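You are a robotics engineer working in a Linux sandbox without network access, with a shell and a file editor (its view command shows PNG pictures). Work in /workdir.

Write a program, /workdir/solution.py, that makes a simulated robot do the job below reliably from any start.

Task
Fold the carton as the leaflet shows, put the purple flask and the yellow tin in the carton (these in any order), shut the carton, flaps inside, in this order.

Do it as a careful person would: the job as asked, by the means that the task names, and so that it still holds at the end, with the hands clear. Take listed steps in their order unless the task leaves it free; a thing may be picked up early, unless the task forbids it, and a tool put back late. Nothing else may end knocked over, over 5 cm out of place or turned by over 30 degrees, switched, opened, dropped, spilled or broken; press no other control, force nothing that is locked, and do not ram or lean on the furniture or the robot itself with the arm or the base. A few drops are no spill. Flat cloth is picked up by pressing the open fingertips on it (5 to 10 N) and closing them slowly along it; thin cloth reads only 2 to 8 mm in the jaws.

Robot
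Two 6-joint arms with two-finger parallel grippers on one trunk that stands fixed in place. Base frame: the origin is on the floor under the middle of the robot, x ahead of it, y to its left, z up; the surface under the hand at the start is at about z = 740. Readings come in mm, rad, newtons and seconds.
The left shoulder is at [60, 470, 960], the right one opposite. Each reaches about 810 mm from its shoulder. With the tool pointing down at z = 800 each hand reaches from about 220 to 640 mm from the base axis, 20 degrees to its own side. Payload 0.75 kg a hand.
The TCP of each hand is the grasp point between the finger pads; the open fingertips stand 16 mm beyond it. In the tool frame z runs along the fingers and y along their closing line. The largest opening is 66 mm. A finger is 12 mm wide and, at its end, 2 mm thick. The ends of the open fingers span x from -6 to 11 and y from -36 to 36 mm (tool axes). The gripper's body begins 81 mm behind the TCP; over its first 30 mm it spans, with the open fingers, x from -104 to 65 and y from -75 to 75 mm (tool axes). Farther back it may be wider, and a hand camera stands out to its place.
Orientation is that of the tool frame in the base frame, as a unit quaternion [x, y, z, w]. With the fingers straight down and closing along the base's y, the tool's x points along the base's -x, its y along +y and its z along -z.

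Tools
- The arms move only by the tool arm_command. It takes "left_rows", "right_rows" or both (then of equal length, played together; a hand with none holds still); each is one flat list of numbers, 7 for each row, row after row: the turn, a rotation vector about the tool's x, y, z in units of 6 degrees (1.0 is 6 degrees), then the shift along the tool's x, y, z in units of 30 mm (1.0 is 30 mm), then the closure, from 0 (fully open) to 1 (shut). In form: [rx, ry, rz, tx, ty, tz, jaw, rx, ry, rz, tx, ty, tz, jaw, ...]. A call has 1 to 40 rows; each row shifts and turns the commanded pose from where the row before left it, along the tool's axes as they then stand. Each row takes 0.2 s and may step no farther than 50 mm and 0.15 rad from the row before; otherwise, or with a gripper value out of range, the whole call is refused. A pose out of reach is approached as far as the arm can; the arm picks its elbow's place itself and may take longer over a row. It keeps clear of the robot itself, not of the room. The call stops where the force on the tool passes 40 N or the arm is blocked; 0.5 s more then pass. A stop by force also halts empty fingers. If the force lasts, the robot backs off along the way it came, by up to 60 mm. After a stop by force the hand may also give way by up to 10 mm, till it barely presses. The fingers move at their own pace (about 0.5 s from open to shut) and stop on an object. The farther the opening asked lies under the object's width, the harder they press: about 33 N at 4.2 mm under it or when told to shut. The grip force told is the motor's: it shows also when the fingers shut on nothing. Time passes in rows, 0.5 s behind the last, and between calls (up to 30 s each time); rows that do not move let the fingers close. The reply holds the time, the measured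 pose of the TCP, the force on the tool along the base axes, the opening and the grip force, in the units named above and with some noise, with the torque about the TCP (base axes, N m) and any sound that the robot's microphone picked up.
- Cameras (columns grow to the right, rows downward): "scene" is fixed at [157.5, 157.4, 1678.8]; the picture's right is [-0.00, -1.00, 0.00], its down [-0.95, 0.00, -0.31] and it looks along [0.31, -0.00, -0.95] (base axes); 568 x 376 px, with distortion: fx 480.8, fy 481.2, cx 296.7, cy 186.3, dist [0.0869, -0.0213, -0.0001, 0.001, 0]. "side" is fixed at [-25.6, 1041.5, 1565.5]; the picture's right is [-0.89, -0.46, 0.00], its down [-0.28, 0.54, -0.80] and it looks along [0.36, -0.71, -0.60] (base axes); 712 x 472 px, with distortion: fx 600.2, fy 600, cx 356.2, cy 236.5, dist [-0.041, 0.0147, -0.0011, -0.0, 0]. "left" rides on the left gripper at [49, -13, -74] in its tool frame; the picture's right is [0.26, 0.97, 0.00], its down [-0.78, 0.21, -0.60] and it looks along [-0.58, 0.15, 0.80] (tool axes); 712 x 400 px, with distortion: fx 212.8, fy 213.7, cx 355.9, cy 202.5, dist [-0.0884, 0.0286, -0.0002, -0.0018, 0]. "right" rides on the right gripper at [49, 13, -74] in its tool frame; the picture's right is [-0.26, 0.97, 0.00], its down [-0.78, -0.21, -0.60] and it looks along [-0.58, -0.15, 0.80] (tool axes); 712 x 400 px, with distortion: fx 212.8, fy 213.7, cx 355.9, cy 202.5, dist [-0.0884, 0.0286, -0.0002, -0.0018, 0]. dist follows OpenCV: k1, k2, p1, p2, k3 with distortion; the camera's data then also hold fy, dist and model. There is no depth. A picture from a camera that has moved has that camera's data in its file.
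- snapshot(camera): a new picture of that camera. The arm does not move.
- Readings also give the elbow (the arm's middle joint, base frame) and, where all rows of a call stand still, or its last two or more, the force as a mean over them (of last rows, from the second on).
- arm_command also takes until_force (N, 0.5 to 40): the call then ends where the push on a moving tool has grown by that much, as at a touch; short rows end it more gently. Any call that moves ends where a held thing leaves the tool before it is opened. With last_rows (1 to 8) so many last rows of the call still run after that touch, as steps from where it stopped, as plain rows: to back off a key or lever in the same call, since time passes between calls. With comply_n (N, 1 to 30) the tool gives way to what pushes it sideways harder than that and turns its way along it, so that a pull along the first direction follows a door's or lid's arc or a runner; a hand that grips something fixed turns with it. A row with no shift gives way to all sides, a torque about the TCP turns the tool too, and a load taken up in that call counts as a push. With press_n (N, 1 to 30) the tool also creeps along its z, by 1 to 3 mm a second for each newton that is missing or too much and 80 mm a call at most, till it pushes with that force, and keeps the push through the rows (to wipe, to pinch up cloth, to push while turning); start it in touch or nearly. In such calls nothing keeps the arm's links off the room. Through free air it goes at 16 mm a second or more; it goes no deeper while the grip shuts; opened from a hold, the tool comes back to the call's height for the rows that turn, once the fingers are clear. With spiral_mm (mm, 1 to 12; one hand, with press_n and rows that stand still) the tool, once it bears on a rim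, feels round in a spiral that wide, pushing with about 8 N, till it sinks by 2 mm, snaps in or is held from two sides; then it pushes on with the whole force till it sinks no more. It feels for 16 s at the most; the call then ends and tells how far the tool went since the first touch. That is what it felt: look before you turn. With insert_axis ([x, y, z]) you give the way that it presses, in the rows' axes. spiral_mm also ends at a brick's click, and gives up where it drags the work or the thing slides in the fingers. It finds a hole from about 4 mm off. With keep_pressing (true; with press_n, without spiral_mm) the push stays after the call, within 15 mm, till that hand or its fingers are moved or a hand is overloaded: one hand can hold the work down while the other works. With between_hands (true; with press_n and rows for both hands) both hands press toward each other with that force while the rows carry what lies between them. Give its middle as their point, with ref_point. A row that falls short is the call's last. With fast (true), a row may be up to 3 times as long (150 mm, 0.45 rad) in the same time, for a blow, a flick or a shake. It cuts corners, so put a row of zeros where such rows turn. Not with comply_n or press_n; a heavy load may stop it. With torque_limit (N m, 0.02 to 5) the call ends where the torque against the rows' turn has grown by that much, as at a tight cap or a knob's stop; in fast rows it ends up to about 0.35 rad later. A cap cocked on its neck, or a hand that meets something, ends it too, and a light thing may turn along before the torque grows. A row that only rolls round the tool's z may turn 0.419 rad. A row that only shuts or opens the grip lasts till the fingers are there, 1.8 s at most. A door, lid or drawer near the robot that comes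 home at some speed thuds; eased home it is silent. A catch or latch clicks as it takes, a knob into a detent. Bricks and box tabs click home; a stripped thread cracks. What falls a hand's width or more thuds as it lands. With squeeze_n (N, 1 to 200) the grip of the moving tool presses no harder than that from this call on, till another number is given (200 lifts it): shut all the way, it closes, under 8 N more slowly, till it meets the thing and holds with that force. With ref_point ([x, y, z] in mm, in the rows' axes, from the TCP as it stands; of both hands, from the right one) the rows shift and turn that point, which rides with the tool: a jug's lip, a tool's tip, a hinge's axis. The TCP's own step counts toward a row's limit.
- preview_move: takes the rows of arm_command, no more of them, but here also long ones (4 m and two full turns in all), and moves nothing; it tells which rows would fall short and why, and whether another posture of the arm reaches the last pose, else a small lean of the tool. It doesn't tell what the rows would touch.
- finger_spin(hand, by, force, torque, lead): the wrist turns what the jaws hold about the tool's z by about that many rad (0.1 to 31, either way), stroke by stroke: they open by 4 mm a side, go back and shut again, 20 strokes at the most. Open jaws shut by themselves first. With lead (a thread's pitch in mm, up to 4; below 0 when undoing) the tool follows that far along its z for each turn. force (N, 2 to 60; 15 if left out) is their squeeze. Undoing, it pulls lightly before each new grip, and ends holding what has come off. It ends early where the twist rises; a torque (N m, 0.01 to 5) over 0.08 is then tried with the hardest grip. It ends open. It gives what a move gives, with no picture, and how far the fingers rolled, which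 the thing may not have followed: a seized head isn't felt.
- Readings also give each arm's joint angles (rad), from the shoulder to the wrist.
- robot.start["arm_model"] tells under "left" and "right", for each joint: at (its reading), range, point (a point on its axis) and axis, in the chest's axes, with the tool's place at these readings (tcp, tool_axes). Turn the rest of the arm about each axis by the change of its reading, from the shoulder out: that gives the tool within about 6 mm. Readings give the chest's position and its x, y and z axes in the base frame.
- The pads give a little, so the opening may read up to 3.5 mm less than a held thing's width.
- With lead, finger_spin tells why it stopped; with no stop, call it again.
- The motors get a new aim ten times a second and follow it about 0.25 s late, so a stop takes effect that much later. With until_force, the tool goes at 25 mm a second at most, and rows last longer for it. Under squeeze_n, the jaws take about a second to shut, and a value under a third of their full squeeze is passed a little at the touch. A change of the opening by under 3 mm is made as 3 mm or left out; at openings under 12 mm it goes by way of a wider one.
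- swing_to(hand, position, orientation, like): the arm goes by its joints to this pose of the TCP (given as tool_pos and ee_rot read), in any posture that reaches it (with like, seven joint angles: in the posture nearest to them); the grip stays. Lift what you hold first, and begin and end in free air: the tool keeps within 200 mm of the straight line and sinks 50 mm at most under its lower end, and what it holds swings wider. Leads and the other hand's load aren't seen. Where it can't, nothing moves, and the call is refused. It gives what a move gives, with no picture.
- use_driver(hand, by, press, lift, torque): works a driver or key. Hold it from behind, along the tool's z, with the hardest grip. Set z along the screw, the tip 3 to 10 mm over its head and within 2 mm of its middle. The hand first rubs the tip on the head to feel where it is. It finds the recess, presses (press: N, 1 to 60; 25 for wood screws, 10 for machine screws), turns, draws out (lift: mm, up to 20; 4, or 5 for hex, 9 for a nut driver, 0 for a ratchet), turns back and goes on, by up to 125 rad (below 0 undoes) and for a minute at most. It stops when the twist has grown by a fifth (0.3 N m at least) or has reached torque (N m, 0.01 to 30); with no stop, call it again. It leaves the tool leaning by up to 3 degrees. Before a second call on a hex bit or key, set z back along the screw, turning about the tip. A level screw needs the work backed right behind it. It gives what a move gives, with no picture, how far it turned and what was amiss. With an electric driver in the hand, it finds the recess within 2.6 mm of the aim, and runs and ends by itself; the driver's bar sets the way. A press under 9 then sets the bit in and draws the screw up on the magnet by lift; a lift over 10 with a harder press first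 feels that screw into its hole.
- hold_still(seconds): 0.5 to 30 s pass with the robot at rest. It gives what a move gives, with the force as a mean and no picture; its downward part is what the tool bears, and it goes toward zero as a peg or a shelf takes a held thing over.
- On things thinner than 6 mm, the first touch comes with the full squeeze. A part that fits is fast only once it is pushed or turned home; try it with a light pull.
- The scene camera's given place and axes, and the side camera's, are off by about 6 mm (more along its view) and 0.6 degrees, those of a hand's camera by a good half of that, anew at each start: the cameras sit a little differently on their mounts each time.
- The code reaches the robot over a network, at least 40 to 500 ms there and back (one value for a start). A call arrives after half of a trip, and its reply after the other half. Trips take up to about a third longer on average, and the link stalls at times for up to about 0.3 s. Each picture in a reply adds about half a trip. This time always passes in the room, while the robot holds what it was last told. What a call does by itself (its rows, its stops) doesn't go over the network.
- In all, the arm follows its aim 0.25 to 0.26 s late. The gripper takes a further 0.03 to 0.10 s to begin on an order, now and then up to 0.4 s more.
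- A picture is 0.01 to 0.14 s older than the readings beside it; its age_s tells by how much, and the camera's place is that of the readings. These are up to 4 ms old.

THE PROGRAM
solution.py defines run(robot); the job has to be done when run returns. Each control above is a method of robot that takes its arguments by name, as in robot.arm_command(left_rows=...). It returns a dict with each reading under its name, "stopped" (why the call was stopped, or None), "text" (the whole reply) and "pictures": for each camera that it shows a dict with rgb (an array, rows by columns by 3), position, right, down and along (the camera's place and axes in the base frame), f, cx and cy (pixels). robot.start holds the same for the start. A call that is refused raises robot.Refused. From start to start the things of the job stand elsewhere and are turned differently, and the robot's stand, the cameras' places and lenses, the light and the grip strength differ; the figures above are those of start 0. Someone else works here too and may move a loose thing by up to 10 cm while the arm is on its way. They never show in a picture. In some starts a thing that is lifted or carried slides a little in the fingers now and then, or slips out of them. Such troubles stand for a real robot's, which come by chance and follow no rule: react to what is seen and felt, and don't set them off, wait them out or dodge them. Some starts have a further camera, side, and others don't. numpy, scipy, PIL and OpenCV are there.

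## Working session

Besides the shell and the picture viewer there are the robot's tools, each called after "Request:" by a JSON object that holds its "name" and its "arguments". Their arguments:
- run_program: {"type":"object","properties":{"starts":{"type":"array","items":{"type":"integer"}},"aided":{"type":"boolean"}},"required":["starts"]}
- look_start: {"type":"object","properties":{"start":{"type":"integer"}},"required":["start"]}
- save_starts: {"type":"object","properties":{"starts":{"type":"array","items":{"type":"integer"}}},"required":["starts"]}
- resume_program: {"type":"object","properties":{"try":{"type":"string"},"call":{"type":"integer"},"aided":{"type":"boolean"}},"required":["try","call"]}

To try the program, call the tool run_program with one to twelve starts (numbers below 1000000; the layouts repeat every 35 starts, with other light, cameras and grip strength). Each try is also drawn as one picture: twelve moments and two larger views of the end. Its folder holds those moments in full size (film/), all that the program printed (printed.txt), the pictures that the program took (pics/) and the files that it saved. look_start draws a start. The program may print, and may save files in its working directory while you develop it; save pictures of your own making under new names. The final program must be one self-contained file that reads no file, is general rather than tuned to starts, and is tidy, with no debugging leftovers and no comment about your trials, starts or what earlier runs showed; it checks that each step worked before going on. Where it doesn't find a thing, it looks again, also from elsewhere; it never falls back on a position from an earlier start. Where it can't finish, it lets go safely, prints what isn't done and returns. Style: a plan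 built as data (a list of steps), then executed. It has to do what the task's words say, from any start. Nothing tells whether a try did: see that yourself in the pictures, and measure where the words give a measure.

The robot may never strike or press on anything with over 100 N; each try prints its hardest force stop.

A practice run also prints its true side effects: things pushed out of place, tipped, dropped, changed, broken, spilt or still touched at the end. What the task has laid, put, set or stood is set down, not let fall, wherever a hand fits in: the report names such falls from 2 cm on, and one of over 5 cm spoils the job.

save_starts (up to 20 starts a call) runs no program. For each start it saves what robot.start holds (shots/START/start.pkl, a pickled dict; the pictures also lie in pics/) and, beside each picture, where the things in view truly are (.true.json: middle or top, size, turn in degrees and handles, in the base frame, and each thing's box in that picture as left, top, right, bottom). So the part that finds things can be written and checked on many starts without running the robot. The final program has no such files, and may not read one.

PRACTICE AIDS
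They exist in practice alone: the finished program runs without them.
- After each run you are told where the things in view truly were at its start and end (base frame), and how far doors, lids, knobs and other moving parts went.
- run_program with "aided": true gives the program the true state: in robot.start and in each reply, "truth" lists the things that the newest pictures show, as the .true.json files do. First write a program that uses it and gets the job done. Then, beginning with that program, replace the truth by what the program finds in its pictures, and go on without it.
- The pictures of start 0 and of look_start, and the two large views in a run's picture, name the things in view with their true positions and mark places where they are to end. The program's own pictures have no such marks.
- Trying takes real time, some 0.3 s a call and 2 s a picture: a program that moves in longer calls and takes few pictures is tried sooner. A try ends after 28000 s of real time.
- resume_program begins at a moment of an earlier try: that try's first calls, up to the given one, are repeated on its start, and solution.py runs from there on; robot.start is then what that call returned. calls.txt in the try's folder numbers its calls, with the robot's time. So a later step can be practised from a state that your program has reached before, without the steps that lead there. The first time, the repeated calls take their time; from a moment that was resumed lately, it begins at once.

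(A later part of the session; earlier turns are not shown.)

```bash
cd /workdir; cat src/7_job.py
```

```text
# ---------------------------------------------------------------- the job

# Where the carton may lie for some steps: how near to the robot, the areas that must be free (X from and to, Y from and
# to), and where wrists pass (the arm's side, 0 for the nearer one; X; Y; how far from its shoulder it may be there).
Station = namedtuple('Station', 'nearest areas wrists')
LID_AREAS = [(-70, 85, 0, 283), (-70, 110, 119, 245)]
FOR_FAR_SIDE = Station(295, LID_AREAS + [(-70, 122, -160, 120), (120, 150, -45, 45)], [(0, 109, 25, 555)])
FOR_EARS = Station(358, LID_AREAS + [(-70, 122, -160, 120), (-135, -70, -40, 40)],
                   [(0, 6, 25, 555), (1, 98, 172, 572), (-1, 98, -172, 572), (1, 0, 138, 555), (-1, 0, -138, 555)])
FOR_FRONT = Station(278, LID_AREAS + [(-70, 85, -175, 0), (-45, 45, -215, -175)], [(-1, 0, 2, 565), (1, 0, 66, 555)])
FOR_LID = Station(350, LID_AREAS + [(-70, 85, -80, 0), (-120, 135, 175, 215), (-45, 45, 283, 400)],
                  [(1, 96, 195, 555), (1, 30, 88, 570), (1, 130, 153, 566), (-1, 0, -4, 555)])

SIDES = {'far': 1, 'near': -1}
BACK = Crease('back', 74 * Y, Y, 38)
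GRIP = np.array([2.5, 0, 8])
WIDTH = {'yellow tin': 53, 'purple flask': 42}
BERTH = {'yellow tin': (-27, 27), 'purple flask': (30, 0)}

# Poses for calibration, by the left arm: the fingertips' place from the blank's middle, the lean, the camera's side.
POSES = [((0, 60, 140), X, 15, -X), ((-30, 90, 80), -Y, 35, -X), ((40, 40, 70), Y, 20, -X), ((60, 0, 90), X - Y, 30, Y - X),
         ((10, -40, 70), -Y, 38, Y), ((50, 70, 80), X, 20, Y), ((-30, 20, 110), -X, 10, Y), ((-10, 110, 90), X, 0, -X),
         ((-30, 60, 90), X, 0, -Y), ((50, 10, 70), X, 25, -Y), ((0, 100, 70), -Y, 18, -Y)]


def on_lid(back, slope, reach, inward=0.0):
    """A point by the lid, that far from its crease, when the back wall and the lid make these angles with the table."""
    along, across = BACK.axes(slope)
    return BACK.point + Z * HALF + BACK.width * BACK.axes(back)[0] + reach * along + inward * across


def on_flap(back, slope, flap, reach, inward=0.0):
    along, across = BACK.axes(slope + flap)
    return on_lid(back, slope, 138) + reach * along + inward * across


class Job(Hands):
    """The steps. Each takes the work as it finds it, and raises Trouble unless it sees that it has done its part."""

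    def survey(self):
        self.rig.anchor()
        self.find(self.eyes.carton, self.eyes.tin, self.eyes.flask)

    def calibrate(self):
        """Learns from pictures of the blank where the hands and the cameras really are."""
        eyes, sightings = self.eyes, []

        def from_above():
            view = eyes.fixed_view()
            return view, fit(view, eyes.carton, self.frame, np.zeros((6, 6)), np.array([20, 20, 3]), steps=(1, 1, .5, .5))

        before = from_above()[1].frame
        for arm in self.rig.arms:
            mirror = np.array([1, arm.side, 1])
            for place, toward, tilt, camera in POSES:
                R, P = attitude(toward * mirror, tilt, camera * mirror), self.frame(0, 50, 0) + place * mirror
                P[0] = np.clip(P[0], 290, 440)
                while arm.stretch(P, R) > 560:
                    P += [-2, arm.side * 4, 0]
                if arm.posture(P - R @ TIP, R) is not None:
                    arm.swing(P, R)
                    arm.wait(2)
                    sightings.append(eyes.sight(arm))
            self.park(arm)
            expect(sum(1 for s in sightings if s and s.arm is arm) > 4, f'the {arm.name} camera sees too little of the blank')
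        view, after = from_above()
        expect(max(before.off(after.frame)) < 2, 'the blank has been moved')
        eyes.carton.frame = calibrate(self.rig.arms, [s for s in sightings if s], self.frame)
        eyes.twist = eyes.twist + fit(view, eyes.carton, self.frame, np.diag([8] * 3 + [.012] * 3), np.zeros(3)).twist

    def site(self, station, now):
        """The best place for the carton at a station, or the present one if that will do."""
        room = self.eyes.room
        cost = np.maximum(station.nearest - room.x, 0.0)
        for side, dx, dy, reach in station.wrists:
            own = side or np.where(room.y > 0, 1, -1)
            x, y = self.left.chain.point[1, :2]
            cost += np.maximum(np.hypot(room.x + dx - x, room.y + (dy if side else own * dy) - own * y) - reach, 0)
        own = Map((-152, 156), (-400, 404), room.pitch)
        stencil = own.cover(station.areas, Frame(0, 0)).astype(np.float32) * room.pitch ** 2 / 200
        cost += cv2.filter2D(1.0 - self.eyes.free, -1, stencil, borderType=cv2.BORDER_REPLICATE)
        ease = cv2.GaussianBlur(cost, (0, 0), 1.6) + .02 * room.x + .004 * np.hypot(room.x - now.x, room.y - now.y)
        best = np.unravel_index(ease.argmin(), room.size)
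        if abs(now.yaw) < 3 and sample(cost, room.cells(now.origin[None]))[0] < cost[best] + 4:
            return now
        return Frame(float(room.x[best]), float(room.y[best]))

    def work_zone(self, stations):
        """The room that the carton and the fingers will take up at these stations and between them."""
        room, carton, frame = self.eyes.room, self.eyes.carton, self.frame
        zone = np.zeros(room.size, bool)
        for station in stations:
            target = self.site(station, frame)
            zone |= room.cover(station.areas, target)
            for share in np.linspace(0, 1, 8):
                zone |= carton.draw(room.cells(frame.toward(target, share)(carton.shape()[:2])), room.size) > 0
            frame = target
        return zone

    def make_room(self, *stations):
        """Sets the tin and the flask aside where they are in the way."""
        eyes = self.eyes
        for _ in range(4):
            eyes.chart(self.find(eyes.carton, eyes.tin, eyes.flask))
            zone = self.work_zone(stations)
            clear = eyes.room.clearance(zone)
            gaps = {item: sample(clear, eyes.room.cells(item.frame(item.shape()[0]))).min() for item in (eyes.tin, eyes.flask)}
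            item = min(gaps, key=gaps.get)
            if gaps[item] > 6:
                return
            self.set_aside(item, zone)
        raise Trouble(f'the {item.name} stays in the way')

    def set_aside(self, item, zone):
        """Carries a thing to the nearest free spot from which the same hand can later take it to the carton."""
        room, other = self.eyes.room, self.eyes.flask if item is self.eyes.tin else self.eyes.tin
        taken = other.draw(room.cells(other.frame(other.shape()[:2])), room.size)
        clear = np.minimum(room.clearance(zone | ~self.eyes.free), room.clearance(taken > 0) - 20)
        if item is self.eyes.flask:
            clear = cv2.erode(clear, np.ones((1, 70 // room.pitch)))
        spots = {}
        for arm in self.rig.arms:
            stretch = arm.stretch(room.points(), attitude(-arm.side * Y, 24, arm.side * Y))
            cost = np.maximum(WIDTH[item.name] / 2 + 18 - clear, 0) + np.maximum(stretch - 560, 0) + np.maximum(300 - room.x, 0)
            cost += .02 * np.hypot(room.x - item.frame.x, room.y - item.frame.y)
            spots[arm] = room.points(13).reshape(-1, 3)[cost.argmin()], 3 * cost.min()
        arm, tilt = self.pick_up(item, spots, 48)
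        passed = np.linspace(item.frame.origin, spots[arm][0]) - other.frame.origin
        height = 10 if np.linalg.norm(passed, axis=1).min() > 120 else 34
        self.carry(arm, tilt, item, [arm.wish() + height * Z, spots[arm][0] + height * Z, spots[arm][0]])

    def grasps(self, item, targets, steepest):
        """The ways (arm, heading, tilt) to take a thing and to set it down at that arm's target, the easiest first."""
        other, found = self.eyes.flask if item is self.eyes.tin else self.eyes.tin, []
        P, rim = item.frame(0, 0, 13), other.frame(other.shape()[1])
        skews = [(turn, 0) for turn in range(0, 360, 15)] if item is self.eyes.tin else [
            (end + skew, abs(skew)) for end in (0, 180) for skew in (0, -11, 11, -22, 22)]
        for arm, (target, cost) in targets.items():
            for turn, skew in skews:
                way = rot(Z, item.frame.yaw + turn) @ Y
                for tilt in range(12, steepest + 1, 6):
                    R, there = attitude(way, tilt, -way), attitude(-arm.side * Y, tilt, arm.side * Y)
                    low = [P + 40 * R[:, 1], P - 40 * R[:, 1]] + [P - 105 * way] * (tilt > 30)
                    crowded = min(np.linalg.norm((rim - point)[:, :2], axis=1).min() for point in low) < 18
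                    if max(arm.stretch(P, R), np.max(arm.stretch(target, there))) < 572:
                        found.append((cost + tilt + 1.5 * skew + 60 * crowded + 8 * arm.side * way[1], arm, way, tilt, R))
        return ((arm, way, tilt) for _, arm, way, tilt, R in sorted(found, key=lambda grasp: grasp[0])
                if arm.posture(P - R @ GRIP, R) is not None)

    def pick_up(self, item, targets, steepest):
        """Takes hold of a thing after a look from close by; gives the arm and the hand's tilt."""
        arm, way, tilt = next(self.grasps(item, targets, steepest), (None,) * 3)
        expect(arm, f'the {item.name} is out of reach')
        R, planned = attitude(way, tilt, -way), item.frame
        arm.swing(planned(0, 0, 130) - 50 * way, R, GRIP)
        arm.to(planned(0, 0, 13) - 75 * R[:, 2])
        arm.wait(2)
        expect(self.eyes.spot(self.eyes.hand_view(arm), item, planned, 110), f'the {item.name} has gone')
        shift, turn = planned.off(item.frame)
        expect(shift < 20 and (item is self.eyes.tin or turn < 15), f'the {item.name} has been moved')
        R = R if item is self.eyes.tin else rot(Z, item.frame.yaw - planned.yaw) @ R
        arm.to(item.frame(0, 0, 13) - 40 * R[:, 2], R)
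        arm.to(item.frame(0, 0, 13), step=8)
        arm.wait(1)
        arm.to(gap=WIDTH[item.name], rows=4)
        arm.clench = 0
        arm.wait(3)
        self.rig.play()
        expect(abs(arm.opening - WIDTH[item.name] + 1) < 5, f'the {item.name} is not in the fingers')
        return arm, tilt

    def carry(self, arm, tilt, item, path):
        """Takes the held thing along a path, turning it along the carton on the second leg, and sets it down."""
        start = arm.wish()
        try:
            arm.to(path[0], step=8)
            arm.to(path[1], attitude(-arm.side * Y, tilt, arm.side * Y))
            for P in path[2:-1]:
                arm.to(P)
            arm.to(path[-1] + 6 * Z, step=10)
            arm.to(path[-1], force=-2 * Z, step=3)
            self.rig.play(carrying=True)
            expect(arm.opening > WIDTH[item.name] - 6, f'the {item.name} has slipped out')
        except Trouble:
            self.rig.anchor()
            if arm.opening > WIDTH[item.name] - 6:
                self.rise(arm, 13 + 46)
                arm.to(start + 46 * Z)
                arm.to(start, step=8)
                self.rig.play(carrying=True)
            raise
        arm.clench = OPENING
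        arm.to(gap=WIDTH[item.name] + 9, rows=3)
        arm.wait(2)
        self.rise(arm, 70)
        self.park(arm)

    def slide(self, station):
        """Slides and turns the carton to a station, under the fingertips of both hands."""
        walled = self.angles['front'] > 45
        for _ in range(4):
            goal, spots = self.site(station, self.frame), {}
            if goal is self.frame:
                return
            for arm, y in ((self.left, 200), (self.right, 20 if walled else -135)):
                spots[arm] = np.clip(360 - (self.frame(0, y, 0) + goal(0, y, 0))[0] / 2, -55, 55) * (not walled), y
                self.hold(arm, spots[arm], tilt=26 if walled else 34, gap=12, press=10)
            start = before = self.frame
            shift, turn = start.off(goal)
            for share in np.linspace(0, 1, int(shift / 6 + turn / 2) + 3)[1:]:
                after = start.toward(goal, share)
                for arm, spot in spots.items():
                    arm.to(after(*spot, THICK), force=2.5 * unit(after(*spot, 0) - before(*spot, 0)) - 10 * Z)
                self.rig.align()
                before = after
            for arm in spots:
                arm.wait(2)
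                self.rise(arm, 120)
            self.eyes.carton.frame = goal
            self.find(self.eyes.carton)
        raise Trouble('the carton does not slide to its place')

    def shortfall(self, outcome):
        """Looks at the creases that a step has to bend, and names those that rest short of their angle."""
        angles = self.inspect(outcome.spot, outcome.names, outcome.camera)
        return ', '.join(f'the {name} rests at {angle:.0f} degrees'
                         for name, angle in zip(outcome.names, angles) if angle < outcome.least)

    def fold_side(self, where):
        s, arm = SIDES[where], self.nearer(self.frame.origin)
        c, camera = Crease(where + ' side', np.array([81.5 * s, 25 * arm.side, 0]), s * X, 38), -arm.side * Y
        self.park(arm)
        self.hold(self.other(arm), (-20 * s, -25 * arm.side))
        self.lift_edge(arm, c, camera)
        self.overbend(arm, c, self.open_hand(c, camera), 143)
        self.angles.update({f'{where} {end} ear': -6 for end in ('front', 'back')})
        self.park(arm)

    def fold_ears(self, end):
        arm, names = self.left if end == 'back' else self.right, [f'{where} {end} ear' for where in SIDES]
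        self.park(arm)
        self.hold(self.other(arm), (0, -5 * arm.side), tilt=40, gap=54)
        for name, s in zip(names, SIDES.values()):
            if self.angles[name] < 75:
                self.turn_ear(arm, s, 153 + 6 * (self.angles[name] > 45))
                self.angles[name] = 87
        self.park(arm)

    def curl_front(self):
        """Bends the inner wall and the strip that will be the front wall's top."""
        arm, c = self.right, Crease('top', -112 * Y, -Y, 42, 3.2)
        self.park(self.left)
        self.lift_edge(arm, c, -X, 45)
        hand = self.shut_hand(arm, c, -X)
        self.hold(self.left, (0, -78), gap=30)
        self.overbend(arm, c, hand, 120)
        self.park(arm, self.left)

    def close_front(self):
        """Raises the front wall with one finger while the other rolls the inner wall over the ears."""
        arm, wall = self.right, Crease('front', -74 * Y, -Y, 38)

        def hand(tilt, gap):
            R = self.frame.R @ attitude(Y, tilt, -X)
            return R, fingertip(R, -self.frame.R[:, 1], gap), gap

        self.hold(self.left, (0, 40), gap=18)
        arm.swing(self.frame(0, -175, 110), *hand(40, OPENING))
        arm.to(self.frame(0, -165, 45))
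        arm.wait(2)
        self.eyes.look(arm)
        f, self.rig.clicks = self.frame, 0
        arm.to(f(0, -130, 10), *hand(40, OPENING))
        arm.to(f(0, -120, 1), step=4)
        arm.to(f(0, -107, 1), force=f.R @ [0, 2, 0], step=4)
        for angle in np.linspace(20, 82, 9):
            depth = np.interp(angle, [20, 46], [12, 0])
            P = wall.outside(angle, np.interp(angle, [20, 46], [38, 26])) + depth * np.array([0, sin(44), -cos(44)])
            arm.to(f(P), *hand(np.interp(angle, [40, 82], [40, 60]), OPENING), force=f.R @ wall.axes(angle)[1] * angle / 18, step=5)
        arm.to(f(wall.outside(82, 27)), *hand(60, 48), rows=3)
        self.rig.play(squeeze_n=14)
        for angle, reach, tilt, gap, push, down in ((82, 27, 46, 41, 4, 1), (82, 27, 30, 36, 3, 4), (82, 26, 16, 33, 2, 6),
                                                    (82, 21, 10, 32, 2, 6), (80, 13, 10, 30, 3, 5), (77, 5, 13, 29, 3, 2),
                                                    (77, 5, 13, 20, 3, 1)):
            arm.to(f(wall.outside(angle, reach)), *hand(tilt, gap), force=f.R @ [0, push, -down], rows=4)
            self.rig.play(squeeze_n=200)
        arm.clench = 0
        arm.to(gap=9, force=f.R @ [0, 2, 0], rows=3)
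        arm.wait(3)
        self.rig.play()
        for angle in (82, 87, 92):
            arm.to(f(wall.outside(angle, 5)), *hand(90 - angle, 9), force=f.R @ [0, 2, -3], rows=3)
            self.rig.play()
        arm.clench = OPENING
        for gap in (14, 30):
            arm.to(gap=gap, force=[0, 0, 0], rows=3)
            self.rig.play()
        arm.to(f(0, -85, 14))
        arm.to(f(0, -90, 70))
        self.angles.update(front=88, top=80, inner=95)
        self.park(arm, self.left)

    def lock_front(self):
        """Presses on the front wall's top till the tabs have clicked into their slots."""
        arm = self.right
        arm.swing(self.frame(0, -69, 100), self.frame.R @ attitude(Y, 10, -Y), TIP, 60)
        arm.wait(2)
        self.eyes.look(arm)
        arm.to(self.frame(0, -69, 48))
        arm.to(self.frame(0, -69, 42), step=3)
        for force in (5, 10, 15):
            if force < 15 or self.rig.clicks < 2:
                arm.to(force=-force * Z)
                arm.wait(3)
                self.rig.play()
        self.park(arm)
        expect(self.rig.clicks >= 2, 'the tabs have not clicked home')
        self.angles.update(front=89, top=85, inner=94)

    def fold_wings(self):
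        arm, names = self.left, [where + ' wing' for where in SIDES]
        self.park(arm)
        self.hold(self.right, (0, 130), gap=30)
        for name, s in zip(names, SIDES.values()):
            if self.angles[name] < 86:
                c = Crease(name, np.array([77 * s, 195, 0]), s * X, 29.5)
                self.lift_edge(arm, c, -Y)
                self.overbend(arm, c, self.open_hand(c, -Y), 159)
                self.angles[name] = 98
                arm.to(self.frame(100 * s, 270, 80))
        self.park(arm)

    def fold_flap(self):
        arm, c = self.left, Crease('flap', 250 * Y, Y, 30, 5)
        self.hold(self.right, (0, 130), gap=30)
        self.lift_edge(arm, c, -X)
        self.overbend(arm, c, self.shut_hand(arm, c, -X), 88)
        self.park(arm)

    def loosen_back(self):
        """Pulls the lid up by its flap, so that it stays off the table for a finger to get under it."""
        arm, flap = self.left, self.angles['flap']

        def pose(back, slope, reach=25):
            return self.frame(on_flap(back, slope, flap, reach)), self.frame.R @ attitude(-Y, 90 - flap - slope, -X)

        self.hold(self.right, (0, 0), gap=50)
        slope = self.angles['back'] + self.angles['lid']
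        arm.swing(*pose(slope, slope, 110), [2.5, 0, 0], 26)
        arm.to(*pose(slope, slope, 65))
        arm.wait(2)
        self.eyes.look(arm)
        arm.to(*pose(slope, slope), step=10)
        arm.to(gap=0)
        arm.wait(4)
        self.rig.play()
        for slope in np.arange(slope + 4, 61, 4):
            arm.to(*pose(.8 * slope, slope), force=self.frame.R @ BACK.axes(slope)[0] * np.interp(slope, [0, 20], [2, 5]), step=10)
        self.rig.pause(3)
        for slope in range(56, 27, -4):
            arm.to(*pose(.95 * slope, slope), force=[0, 0, 0], step=10)
        arm.wait(2)
        self.rig.play()
        arm.to(gap=36)
        arm.wait(3)
        self.rig.play()
        arm.to(*pose(.95 * slope, slope, 75))
        self.angles['back'] = 19
        self.park(arm)

    def stowed(self, item):
        x, y, _ = abs(self.frame.local(item.frame(item.shape()[0]))).max(0)
        return x < 73 and y < 63

    def stow(self, name):
        """Carries a thing over the far wall and sets it on the carton's floor."""
        item = self.eyes.tin if name == 'yellow tin' else self.eyes.flask

        def paths():
            return {arm: (self.frame([(130, 65 * arm.side, 46), (*BERTH[name], 46), (*BERTH[name], THICK)]) + 13 * Z, 0)
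                    for arm in self.rig.arms}

        self.eyes.chart(self.find(self.eyes.carton, item))
        if not self.stowed(item):
            if not any(self.grasps(item, paths(), 24)):
                self.set_aside(item, self.work_zone([FOR_LID]))
                self.find(item)
            self.eyes.look(self.hover((0, 0)))
            self.park(*self.rig.arms)
            arm, tilt = self.pick_up(item, paths(), 24)
            self.carry(arm, tilt, item, [arm.wish() + 36 * Z, *paths()[arm][0]])
        arm = self.hover((0, 0))
        seen = self.eyes.spot(self.eyes.look(arm), item, self.frame, 70)
        self.park(arm)
        expect(seen and self.stowed(item), f'the {name} does not lie on the floor of the carton')

    def raise_lid(self):
        """The right hand holds the near wall while the left one pushes the lid over, nearly down."""
        left, right = self.rig.arms

        def pinch(back):
            R = self.frame.R @ attitude(Y, 42, -Y)
            return self.frame(-81.5, -22, 20) - back * R[:, 2], R

        right.swing(*pinch(130), TIP, 24)
        right.to(*pinch(55))
        right.wait(2)
        self.eyes.look(right)
        right.to(*pinch(0), step=8)
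        right.wait(2)
        self.rig.play()
        right.to(gap=0)
        right.wait(4)
        right.to(force=-6 * Z)
        left.swing(self.frame(0, 320, 140), self.frame.R @ attitude(-Y, 46, -X), TIP, 0)
        f = self.frame
        left.to(f(0, 305, 70))
        left.to(f(0, 285, 20))
        self.rig.play()
        for slope in range(14, 147, 6):
            lag = max(67 - slope, 0)
            left.to(f(on_lid(min(.85 * slope, 90), slope, 138 - 18 * cos(lag), -HALF - 2 - 18 * sin(lag))), step=14)
        self.rig.pause(4)
        right.to(force=[0, 0, 0])
        right.wait(1)
        self.rig.play()
        right.to(gap=24)
        right.wait(3)
        self.rig.play()
        right.to(*pinch(70), step=12)
        right.to(f(-60, -160, 70))
        self.rig.align()
        for slope in (152, 158, 162):
            left.to(f(on_lid(90, slope, 110, -HALF - 2)), force=-2 * Z, step=5)
        self.angles.update(back=90, lid=72)

    def tuck_flap(self):
        """The right hand bends the flap in and presses the lid down, the left one backing the carton."""
        left, right = self.rig.arms

        def hand(tilt, way):
            R = self.frame.R @ attitude(Y, tilt, -X)
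            return R, fingertip(R, way * self.frame.R[:, 1], 24), 24

        right.swing(self.frame(0, -140, 95), *hand(42, -1))
        right.wait(2)
        self.eyes.look(right, 'back')
        f, P = self.frame, on_flap(90, 162, self.angles['flap'], 19, -HALF)
        right.to(f(P + [0, -10, 20]), *hand(42, -1))
        right.to(f(P), step=4)
        right.wait(2)
        self.rig.align()
        left.to(force=[0, 0, 0])
        for y, z in ((0, 110), (95, 75), (88, 32)):
            left.to(f(0, y, z))
        left.to(f(0, 75.4, 32), step=3)
        left.wait(2)
        self.rig.play()
        for flap in (58, 66, 74, 82, 90, 98, 102):
            push = (flap - 52) * .07
            right.to(f(on_flap(90, 162, flap, 19, -HALF)), force=f.R @ [0, push, -1], step=4)
            left.to(force=f.R @ [0, -push, 0])
            self.rig.align()
        self.rig.play()
        for slope in (164, 166, 168, 170):
            right.to(f(on_flap(90, slope, 102, 19, -HALF)), step=3)
        self.rig.play()
        for slope, tilt in ((172, 30), (174, 20), (176, 10), (178, 5), (180, 0)):
            right.to(f(on_lid(90, slope, 124, -HALF)), *hand(tilt, 1), force=[0, 0, -2 - (slope - 172) * .7], step=3)
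            left.to(force=[0, 0, 0])
            self.rig.align()
        self.rig.pause(3)
        left.to(f(0, 100, 40))
        self.angles.update(back=88, lid=92, flap=88)
        self.park(left, right)

    def shut(self):
        self.raise_lid()
        self.tuck_flap()
        self.rig.pause(4)

    def let_go(self):
        """Frees both hands, wherever they are, and takes them away."""
        self.rig.anchor()
        for arm in self.rig.arms:
            arm.clench = OPENING
            arm.to(gap=min(arm.opening + 10, OPENING), rows=4)
        self.rig.play(squeeze_n=200)
        self.rig.align()
        for arm in self.rig.arms:
            self.rise(arm, 120)
        self.park(*self.rig.arms)
        self.rig.play()
```

```bash
cd /workdir; cat src/1_base.py src/2_things.py src/3_vision.py
```

```text
"""Folds a mailer carton, puts the purple flask and the yellow tin in it and shuts it.

Lengths are in mm, forces in N and angles in degrees, but for the joints' (rad). In the carton's own frame the
origin lies under the middle of its floor, Y points to the lid and X across, away from the robot.
"""
import copy
import math
import re
from collections import namedtuple

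import cv2
import numpy as np
from scipy.optimize import least_squares
from scipy.spatial.transform import Rotation as Rot

X, Y, Z = np.eye(3)
TABLE = 740.0


class Trouble(Exception):
    """A step did not go as it should."""


def expect(condition, complaint):
    if not condition:
        raise Trouble(complaint)


# ---------------------------------------------------------------- geometry

def sin(angle):
    return np.sin(np.radians(angle))


def cos(angle):
    return np.cos(np.radians(angle))


def unit(v):
    return np.asarray(v, float) / np.linalg.norm(v)


def spun(vector):
    return cv2.Rodrigues(np.asarray(vector, float))[0]


def rot(axis, angle):
    return spun(unit(axis) * math.radians(angle))


def rotvec(R):
    return Rot.from_matrix(R).as_rotvec()


def squared_up(R):
    u, _, vt = np.linalg.svd(R)
    return u @ vt


def wrapped(angle):
    return (angle + 180) % 360 - 180


class Frame:
    """A place and heading on the table; called with points of its own, it gives them in the base frame."""

    def __init__(self, x, y, yaw=0.0):
        self.x, self.y, self.yaw = x, y, wrapped(yaw)
        self.origin, self.R = np.array([x, y, TABLE]), rot(Z, yaw)

    def __call__(self, *P):
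        return self.origin + np.array(P[0] if len(P) == 1 else P, float) @ self.R.T

    def local(self, P):
        return (P - self.origin) @ self.R

    def moved(self, dx, dy, dyaw=0.0):
        return Frame(self.x + dx, self.y + dy, self.yaw + dyaw)

    def toward(self, other, share):
        return self.moved(*share * np.array([other.x - self.x, other.y - self.y, wrapped(other.yaw - self.yaw)]))

    def off(self, other):
        return math.hypot(other.x - self.x, other.y - self.y), abs(wrapped(other.yaw - self.yaw))


# ---------------------------------------------------------------- the things' shapes

THICK = 2.8
HALF = THICK / 2

# An upright prism, hinged on its parent at a crease through point, from which it extends along way.
Part = namedtuple('Part', 'outline parent point way low high', defaults=(None, None, None, 0.0, THICK))


def mirrored(*half):
    return list(half) + [(-x, y) for x, y in reversed(half)]


def blank():
    parts = {
        'base': Part(mirrored((81.5, -74), (81.5, 74))),
        'front': Part(mirrored((81.5, -112), (81.5, -74)), 'base', -74 * Y, -Y),
        'top': Part(mirrored((79, -119), (79, -112)), 'front', -112 * Y, -Y),
        'inner': Part(mirrored((28, -154), (29, -157.5), (61, -157.5), (62, -154), (76, -154), (78.5, -119)),
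                      'top', -119 * Y, -Y),
        'back': Part(mirrored((81.5, 74), (81.5, 112)), 'base', 74 * Y, Y),
        'lid': Part(mirrored((77, 112), (77, 250)), 'back', 112 * Y, Y),
        'flap': Part(mirrored((73, 250), (61, 280)), 'lid', 250 * Y, Y),
    }
    for s, where in ((1, 'far'), (-1, 'near')):
        def flipped(*points):
            return [(s * x, y) for x, y in points]
        side = where + ' side'
        parts[side] = Part(flipped((81.5, -71), (119.5, -71), (119.5, 71), (81.5, 71)), 'base', 81.5 * s * X, s * X)
        parts[where + ' front ear'] = Part(
            flipped((84.5, -118.5), (107.5, -118.5), (118, -99), (118, -71), (84.5, -71)), side, -71 * Y, -Y)
        parts[where + ' back ear'] = Part(
            flipped((84.5, 117), (107.5, 117), (118, 98), (118, 71), (84.5, 71)), side, 71 * Y, Y)
        parts[where + ' wing'] = Part(
            flipped((77, 119), (85, 122.5), (92, 129), (99, 139), (106.5, 153), (106.5, 231), (77, 244)),
            'lid', 77 * s * X, s * X)
    return parts


FLASK = {'body': Part(mirrored((18, -31), (21, -28), (21, 27), (17, 31)), high=26),
         'cap': Part(mirrored((9, 31), (9, 56)), low=6, high=20)}
TIN = {'body': Part([(26.5 * cos(a), 26.5 * sin(a)) for a in range(0, 360, 15)], high=26)}


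class Thing:
    """Hinged prisms with a place on the table, their outlines kept as close-set points."""

    def __init__(self, name, parts):
        self.name, self.parts = name, parts
        self.frame, self.angles = None, dict.fromkeys(parts, 0.0)
        rows = []
        for k, part in enumerate(parts.values()):
            corners = np.array(part.outline, float)
            for a, b in zip(corners, np.roll(corners, -1, 0)):
                n = max(1, round(np.linalg.norm(b - a) / 4))
                rows += [(k, i > 0 or n == 1, *a + (b - a) * i / n, *unit(b - a), part.low, part.high) for i in range(n)]
        rows = np.array(rows)
        self.owner, self.plain = rows[:, 0].astype(int), rows[:, 1] > 0
        self.flat = np.array([rows[:, [2, 3, 6]], rows[:, [2, 3, 7]], np.c_[rows[:, 2:4] + rows[:, 4:6], rows[:, 6]]])

    def borne_by(self, *names):
        """Tells for each point whether it moves with one of these hinges."""
        names = set(names)
        for name, part in self.parts.items():
            if part.parent in names:
                names.add(name)
        return np.array([name in names for name in self.parts])[self.owner]

    def shape(self, angles=None):
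        """The points of the lower faces, of the upper faces and a step along the outline, in the thing's frame."""
        angles, placed = {**self.angles, **(angles or {})}, {}
        for name, part in self.parts.items():
            R, t = placed.get(part.parent, (np.eye(3), np.zeros(3)))
            if part.parent:
                T = spun(math.radians(angles[name]) * np.array([part.way[1], -part.way[0], 0]))
                pivot = part.point + HALF * Z
                R, t = R @ T, t + R @ (pivot - T @ pivot)
            placed[name] = R, t
        R, t = (np.array(v)[self.owner] for v in zip(*placed.values()))
        return np.einsum('nij,knj->kni', R, self.flat) + t

    def draw(self, uv, size, chosen=None):
        """The mask of the parts whose lower and upper outlines lie at these pixels."""
        mask = np.zeros(size, np.uint8)
        for k, part in enumerate(self.parts.values()):
            own = self.owner == k
            if chosen is None or chosen[own][0]:
                for s in np.linspace(0, 1, 2 + int((part.high - part.low) / 6)):
                    outline = np.clip(uv[0, own] * (1 - s) + uv[1, own] * s, -3000, 3000)
                    cv2.fillPoly(mask, [np.round(outline * 8).astype(np.int32)], 1, shift=3)
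        return mask


# ---------------------------------------------------------------- pictures

class Map:
    """A grid over the table; rows run along the base's x, columns along its y."""

    def __init__(self, x, y, pitch):
        self.corner, self.pitch = np.array([x[0], y[0]]), pitch
        self.x, self.y = np.meshgrid(np.arange(*x, pitch), np.arange(*y, pitch), indexing='ij')
        self.size = self.x.shape

    def points(self, height=0.0):
        return np.stack([self.x, self.y, np.full(self.size, TABLE + height)], -1)

    def cells(self, P):
        return ((P[..., :2] - self.corner) / self.pitch)[..., ::-1]

    def cover(self, areas, frame):
        """The cells within any of these rectangles of a frame."""
        x, y, _ = np.moveaxis(frame.local(self.points()), 2, 0)
        return np.any([(x0 <= x) & (x <= x1) & (y0 <= y) & (y <= y1) for x0, x1, y0, y1 in areas], 0)

    def clearance(self, taken):
        """How far each cell is from the taken ones; below zero within them."""
        outside, inside = (cv2.distanceTransform(mask.astype(np.uint8), cv2.DIST_L2, 5) for mask in (~taken, taken))
        return (outside - inside) * self.pitch


def sample(image, uv):
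    uv = np.asarray(uv, np.float32)
    shape, uv = uv.shape[:-1], uv.reshape(-1, uv.shape[-2], 2)
    values = cv2.remap(image.astype(np.float32, copy=False), uv[..., 0], uv[..., 1], cv2.INTER_LINEAR)
    return values.reshape(shape + image.shape[2:])


def grown(mask, cells):
    return cv2.dilate(mask.astype(np.uint8), cv2.getStructuringElement(cv2.MORPH_ELLIPSE, (2 * cells + 1,) * 2))


class View:
    """A picture with its camera (R's rows: right, down, along) and its colours, judged against the table's."""

    def __init__(self, picture, pose=None, fingers=()):
        self.p, self.R = pose or self.given(picture)
        self.focus = np.array([picture['f'], picture.get('fy', picture['f'])])
        self.middle = np.array([picture['cx'], picture['cy']])
        self.dist = np.array(picture.get('dist', np.zeros(5)), float)
        self.rgb = cv2.GaussianBlur(np.asarray(picture['rgb'], np.float32), (0, 0), .7) + 3
        self.size = self.rgb.shape[:2]
        logs = np.log(self.rgb)
        tones = np.dstack([logs[..., 0] - logs[..., 1], logs[..., 2] - logs[..., 1], logs[..., 1]])
        red, blue, light = np.moveaxis(tones - self.table_tone(tones), 2, 0)
        hidden = np.zeros(self.size, np.uint8)
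        for finger in fingers:
            cv2.fillConvexPoly(hidden, cv2.convexHull(self.project(finger).astype(np.int32)), 1)
        light = self.light = np.where((grown(hidden, 12) > 0) & (light < -.35), -9, light)
        self.table = (red < .12) & (blue > -.3) & (blue < .3 + .2 * light) & (light > -1.2) & (self.rgb[..., 0] < 238)
        self.card = (red > .16) & (blue < -.03) & (blue > -.3 - red) & (light > -1.2)
        self.yellow = ~self.table & (blue < -.03 - red) & ((red < .45) | (blue < -1)) & (light > -1.2)
        self.purple = (red + blue > .42) & (blue > .03) & (blue < red + .05) & (abs(light + 3) < 2.8)
        self.pale = ~self.table & ~self.card & (light > -.3)

    @staticmethod
    def given(picture):
        axes = np.array([picture['right'], picture['down'], picture['along']], float)
        return np.array(picture['position'], float), squared_up(axes)

    def table_tone(self, tones):
        """The table and the card make two peaks in redness, a known way apart."""
        seen = sample(tones, self.project(Map((230, 570), (-130, 340), 4).points())).reshape(-1, 3)
        seen = seen[seen[:, 2] > 4.3]
        trial = np.arange(-.3, .04, .01)
        near = [np.exp(-((seen[:, :1] - trial - lead) / .04) ** 2).sum(0) for lead in (0, .32)]
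        best = trial[np.argmax(np.sqrt(near[0]) + .6 * np.sqrt(near[1]))]
        table = seen[abs(seen[:, 0] - best) < .05]
        return np.median(table, 0) if len(table) > 30 else np.array([best if len(seen) > 30 else -.15, -.16, 5])

    def project(self, P, twist=None):
        p, R = (self.p, self.R) if twist is None else self.twisted(twist)
        c = (P - p) @ R.T
        xy = c[..., :2] / np.maximum(c[..., 2:], np.linalg.norm(c[..., :2], axis=-1, keepdims=True) / 3 + 1e-6)
        x, y = xy[..., 0], xy[..., 1]
        k1, k2, p1, p2, k3 = self.dist
        r2 = x * x + y * y
        s = np.minimum(r2, 4.5)
        gain = 1 + s * (k1 + s * (k2 + s * k3))
        return self.middle + self.focus * np.stack([x * gain + 2 * p1 * x * y + p2 * (r2 + 2 * x * x),
                                                    y * gain + 2 * p2 * x * y + p1 * (r2 + 2 * y * y)], -1)

    def twisted(self, twist):
        return self.p + twist[:3], self.R @ spun(twist[3:]).T

    def placed(self, p, R):
        view = copy.copy(self)
        view.p, view.R = p, R
        return view

    def matter(self, thing):
        """How much each pixel speaks for being part of the thing, from -1 to 1."""
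        if thing.name == 'carton':
            return self.card.astype(np.float32) - self.table
        if thing.name == 'yellow tin':
            votes = np.select([self.yellow, self.table | self.purple, self.card, self.pale], [1, -1, -.6, .6], -.2)
        else:
            votes = np.select([self.purple, self.table, self.yellow, self.card, self.pale], [1, -1, 0, -.6, .7], .1)
        return votes.astype(np.float32)


def search(view, thing, guess, span, turns):
    """The frame within span of the guess whose silhouette best covers the thing's colours, and how well (to 1)."""
    shape = thing.shape()[:2]
    radius = np.linalg.norm(shape[..., :2], axis=-1).max() + 20
    pitch, level = max(1.5, radius / 80), shape[..., 2].mean()
    wide = Map((guess.x - radius - span, guess.x + radius + span), (guess.y - radius - span, guess.y + radius + span), pitch)
    own = Map((guess.x - radius, guess.x + radius), (guess.y - radius, guess.y + radius), pitch)
    matter = sample(view.matter(thing), view.project(wide.points(level)))
    found = []
    for turn in turns:
        rays = guess.moved(0, 0, turn)(shape) - view.p
        mask = thing.draw(own.cells(view.p + rays * (TABLE + level - view.p[2]) / np.minimum(rays[..., 2:], -5)), own.size)
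        rim = grown(mask, 7) - grown(mask, 1)
        stencil = (.6 * mask / max(mask.sum(), 1) - .4 * rim / max(rim.sum(), 1)).astype(np.float32)
        _, score, _, (column, row) = cv2.minMaxLoc(cv2.matchTemplate(matter, stencil, cv2.TM_CCORR))
        found.append((score, guess.moved(row * pitch - span, column * pitch - span, turn)))
    score, frame = max(found, key=lambda pair: pair[0])
    return frame, score


Fit = namedtuple('Fit', 'frame angles twist shift covariance agreed denied')


def fit(view, thing, frame, camera_doubt, frame_doubt, angle_doubts={}, ignored=(), steps=(2, 1, 1, .5)):
    """Draws the thing's silhouette onto its border with the table, by moving camera, thing and hinges.

    Each may move as far as its doubt: a matrix that makes the camera's twist, the others' standard deviations.
    """
    hinges, angles, n = list(angle_doubts), thing.angles, 6
    used = thing.plain & ~thing.borne_by(*ignored)
    matter = view.matter(thing)
    inside = matter > 0 if thing.name == 'carton' else ~view.table
    layers = np.dstack([inside, view.table, view.rgb]).astype(np.float32)

    def state(x):
        bent = {h: angles[h] + angle_doubts[h] * v for h, v in zip(hinges, x[n + 3:])}
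        return frame.moved(*x[n:n + 3] * frame_doubt), {**angles, **bent}, camera_doubt @ x[:n]

    def pixels(x):
        place, bent, twist = state(x)
        return view.project(place(thing.shape(bent)), twist)

    x = np.zeros(n + 3 + len(hinges))
    for step in steps:
        uv = pixels(x)
        face, index, normal = silhouette(view, thing, uv, used)
        if len(index) < 8:
            return Fit(frame, angles, np.zeros(6), np.zeros(6), np.eye(6), 0, 0)
        at = uv[face, index]
        miss, found = border(layers, at, normal, step)
        slopes = np.array([((pixels(x + .01 * d)[face, index] - at) * normal).sum(1) / .01 for d in np.eye(len(x))]).T
        change, noise = np.zeros(len(x)), max(1.5 * step, .7)
        for scale in (6, 3, 1.5, 1, 1):
            weight = found / (1 + ((slopes @ change - miss) / noise / scale) ** 2) / (2 * noise) ** 2
            information = slopes.T * weight @ slopes + np.eye(len(x))
            change = np.linalg.solve(information, slopes.T @ (weight * miss) - x)
        x += change
    agreed = found & (abs(slopes @ change - miss) < 1.5)
    within, beyond = (sample(np.dstack([matter, view.light]), at + d * normal) for d in (-5, 5))
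    denied = (within[:, 0] < -.5) | (beyond[:, 0] > .5) & (abs(within[:, 1] - beyond[:, 1]) < .15)
    return Fit(*state(x), x[:6], np.linalg.inv(information)[:6, :6], agreed.sum(), (denied & ~agreed).sum())


def silhouette(view, thing, uv, used):
    """The outline points that border on the background: their face, their number and the way out of the thing."""
    along = uv[2] - uv[0]
    across = along[:, ::-1] * [1, -1] / (np.linalg.norm(along, axis=1, keepdims=True) + 1e-9)
    index, normal = np.tile(np.arange(len(across)), 2), np.r_[across, -across]
    face = (((uv[1] - uv[0])[index] * normal).sum(1) > 0).astype(int)
    at, mask = uv[face, index], thing.draw(uv, view.size)
    keep = used[index] & (at > 3).all(1) & (at < np.array(view.size[::-1]) - 4).all(1)
    keep &= sample(mask, at + 2.5 * normal) + sample(mask, at + 5 * normal) < .1
    return face[keep], index[keep], normal[keep]


def border(layers, at, normal, step, count=11):
    """How far along each normal the thing's colour gives way to the table's, and whether it does."""
    lag = max(1, round(2 / step))
    k = np.arange(-count - lag - 1, count + lag + 2)
    profile = sample(layers, at[:, None] + normal[:, None] * (k * step)[:, None])
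    inside, table, rgb = profile[..., 0], profile[..., 1], profile[..., 2:]

    def shifted(values, by):
        return values[:, lag + 1 + by:lag + 2 + by + 2 * count]
    gate = (shifted(inside, -lag) + shifted(inside, -lag - 1) > 1.2) & (shifted(table, lag) + shifted(table, lag + 1) > 1.2)
    rise = np.linalg.norm(shifted(rgb, 1) - shifted(rgb, -1), axis=2)
    turning = .3 + np.maximum(shifted(table, lag // 2 + 1) - shifted(table, -(lag // 2) - 1), 0)
    score = gate * rise * turning * np.exp(-.5 * np.linspace(-1, 1, 2 * count + 1) ** 2)
    best, rows = np.clip(score.argmax(1), 1, 2 * count - 1), np.arange(len(at))
    a, b, c = (rise[rows, best + d] for d in (-1, 0, 1))
    fine = np.clip(.5 * (a - c) / np.minimum(a - 2 * b + c, -1e-6), -1, 1)
    return (best - count + fine) * step, score[rows, best] > 0


def best_angle(view, thing, name, angles):
    """That angle of a hinge at which the parts on it best cover the card's colour and follow the picture's edges."""
    moving, matter = thing.borne_by(name), view.matter(thing)
    own = thing.plain & (thing.owner == list(thing.parts).index(name))
    others = thing.draw(view.project(thing.frame(thing.shape()[:2])), view.size, ~moving)
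    light = np.where(view.light > -9, view.light, np.nan).astype(np.float32)
    scores = []
    for angle in angles:
        uv = view.project(thing.frame(thing.shape({name: angle})))
        covered = (thing.draw(uv, view.size, moving) > others) * matter
        along = uv[2, own] - uv[0, own]
        length = np.linalg.norm(along, axis=1, keepdims=True) + 1e-9
        across = along[:, ::-1] * [1, -1] / length
        rise = [np.nan_to_num(abs(sample(light, at + 1.2 * across) - sample(light, at - 1.2 * across))) for at in uv[:2, own]]
        scores.append(covered.sum() / length.mean() ** 2 / 16 + np.tanh(np.array(rise) / .08).sum() / 2)
    return float(angles[np.argmax(scores)])
```

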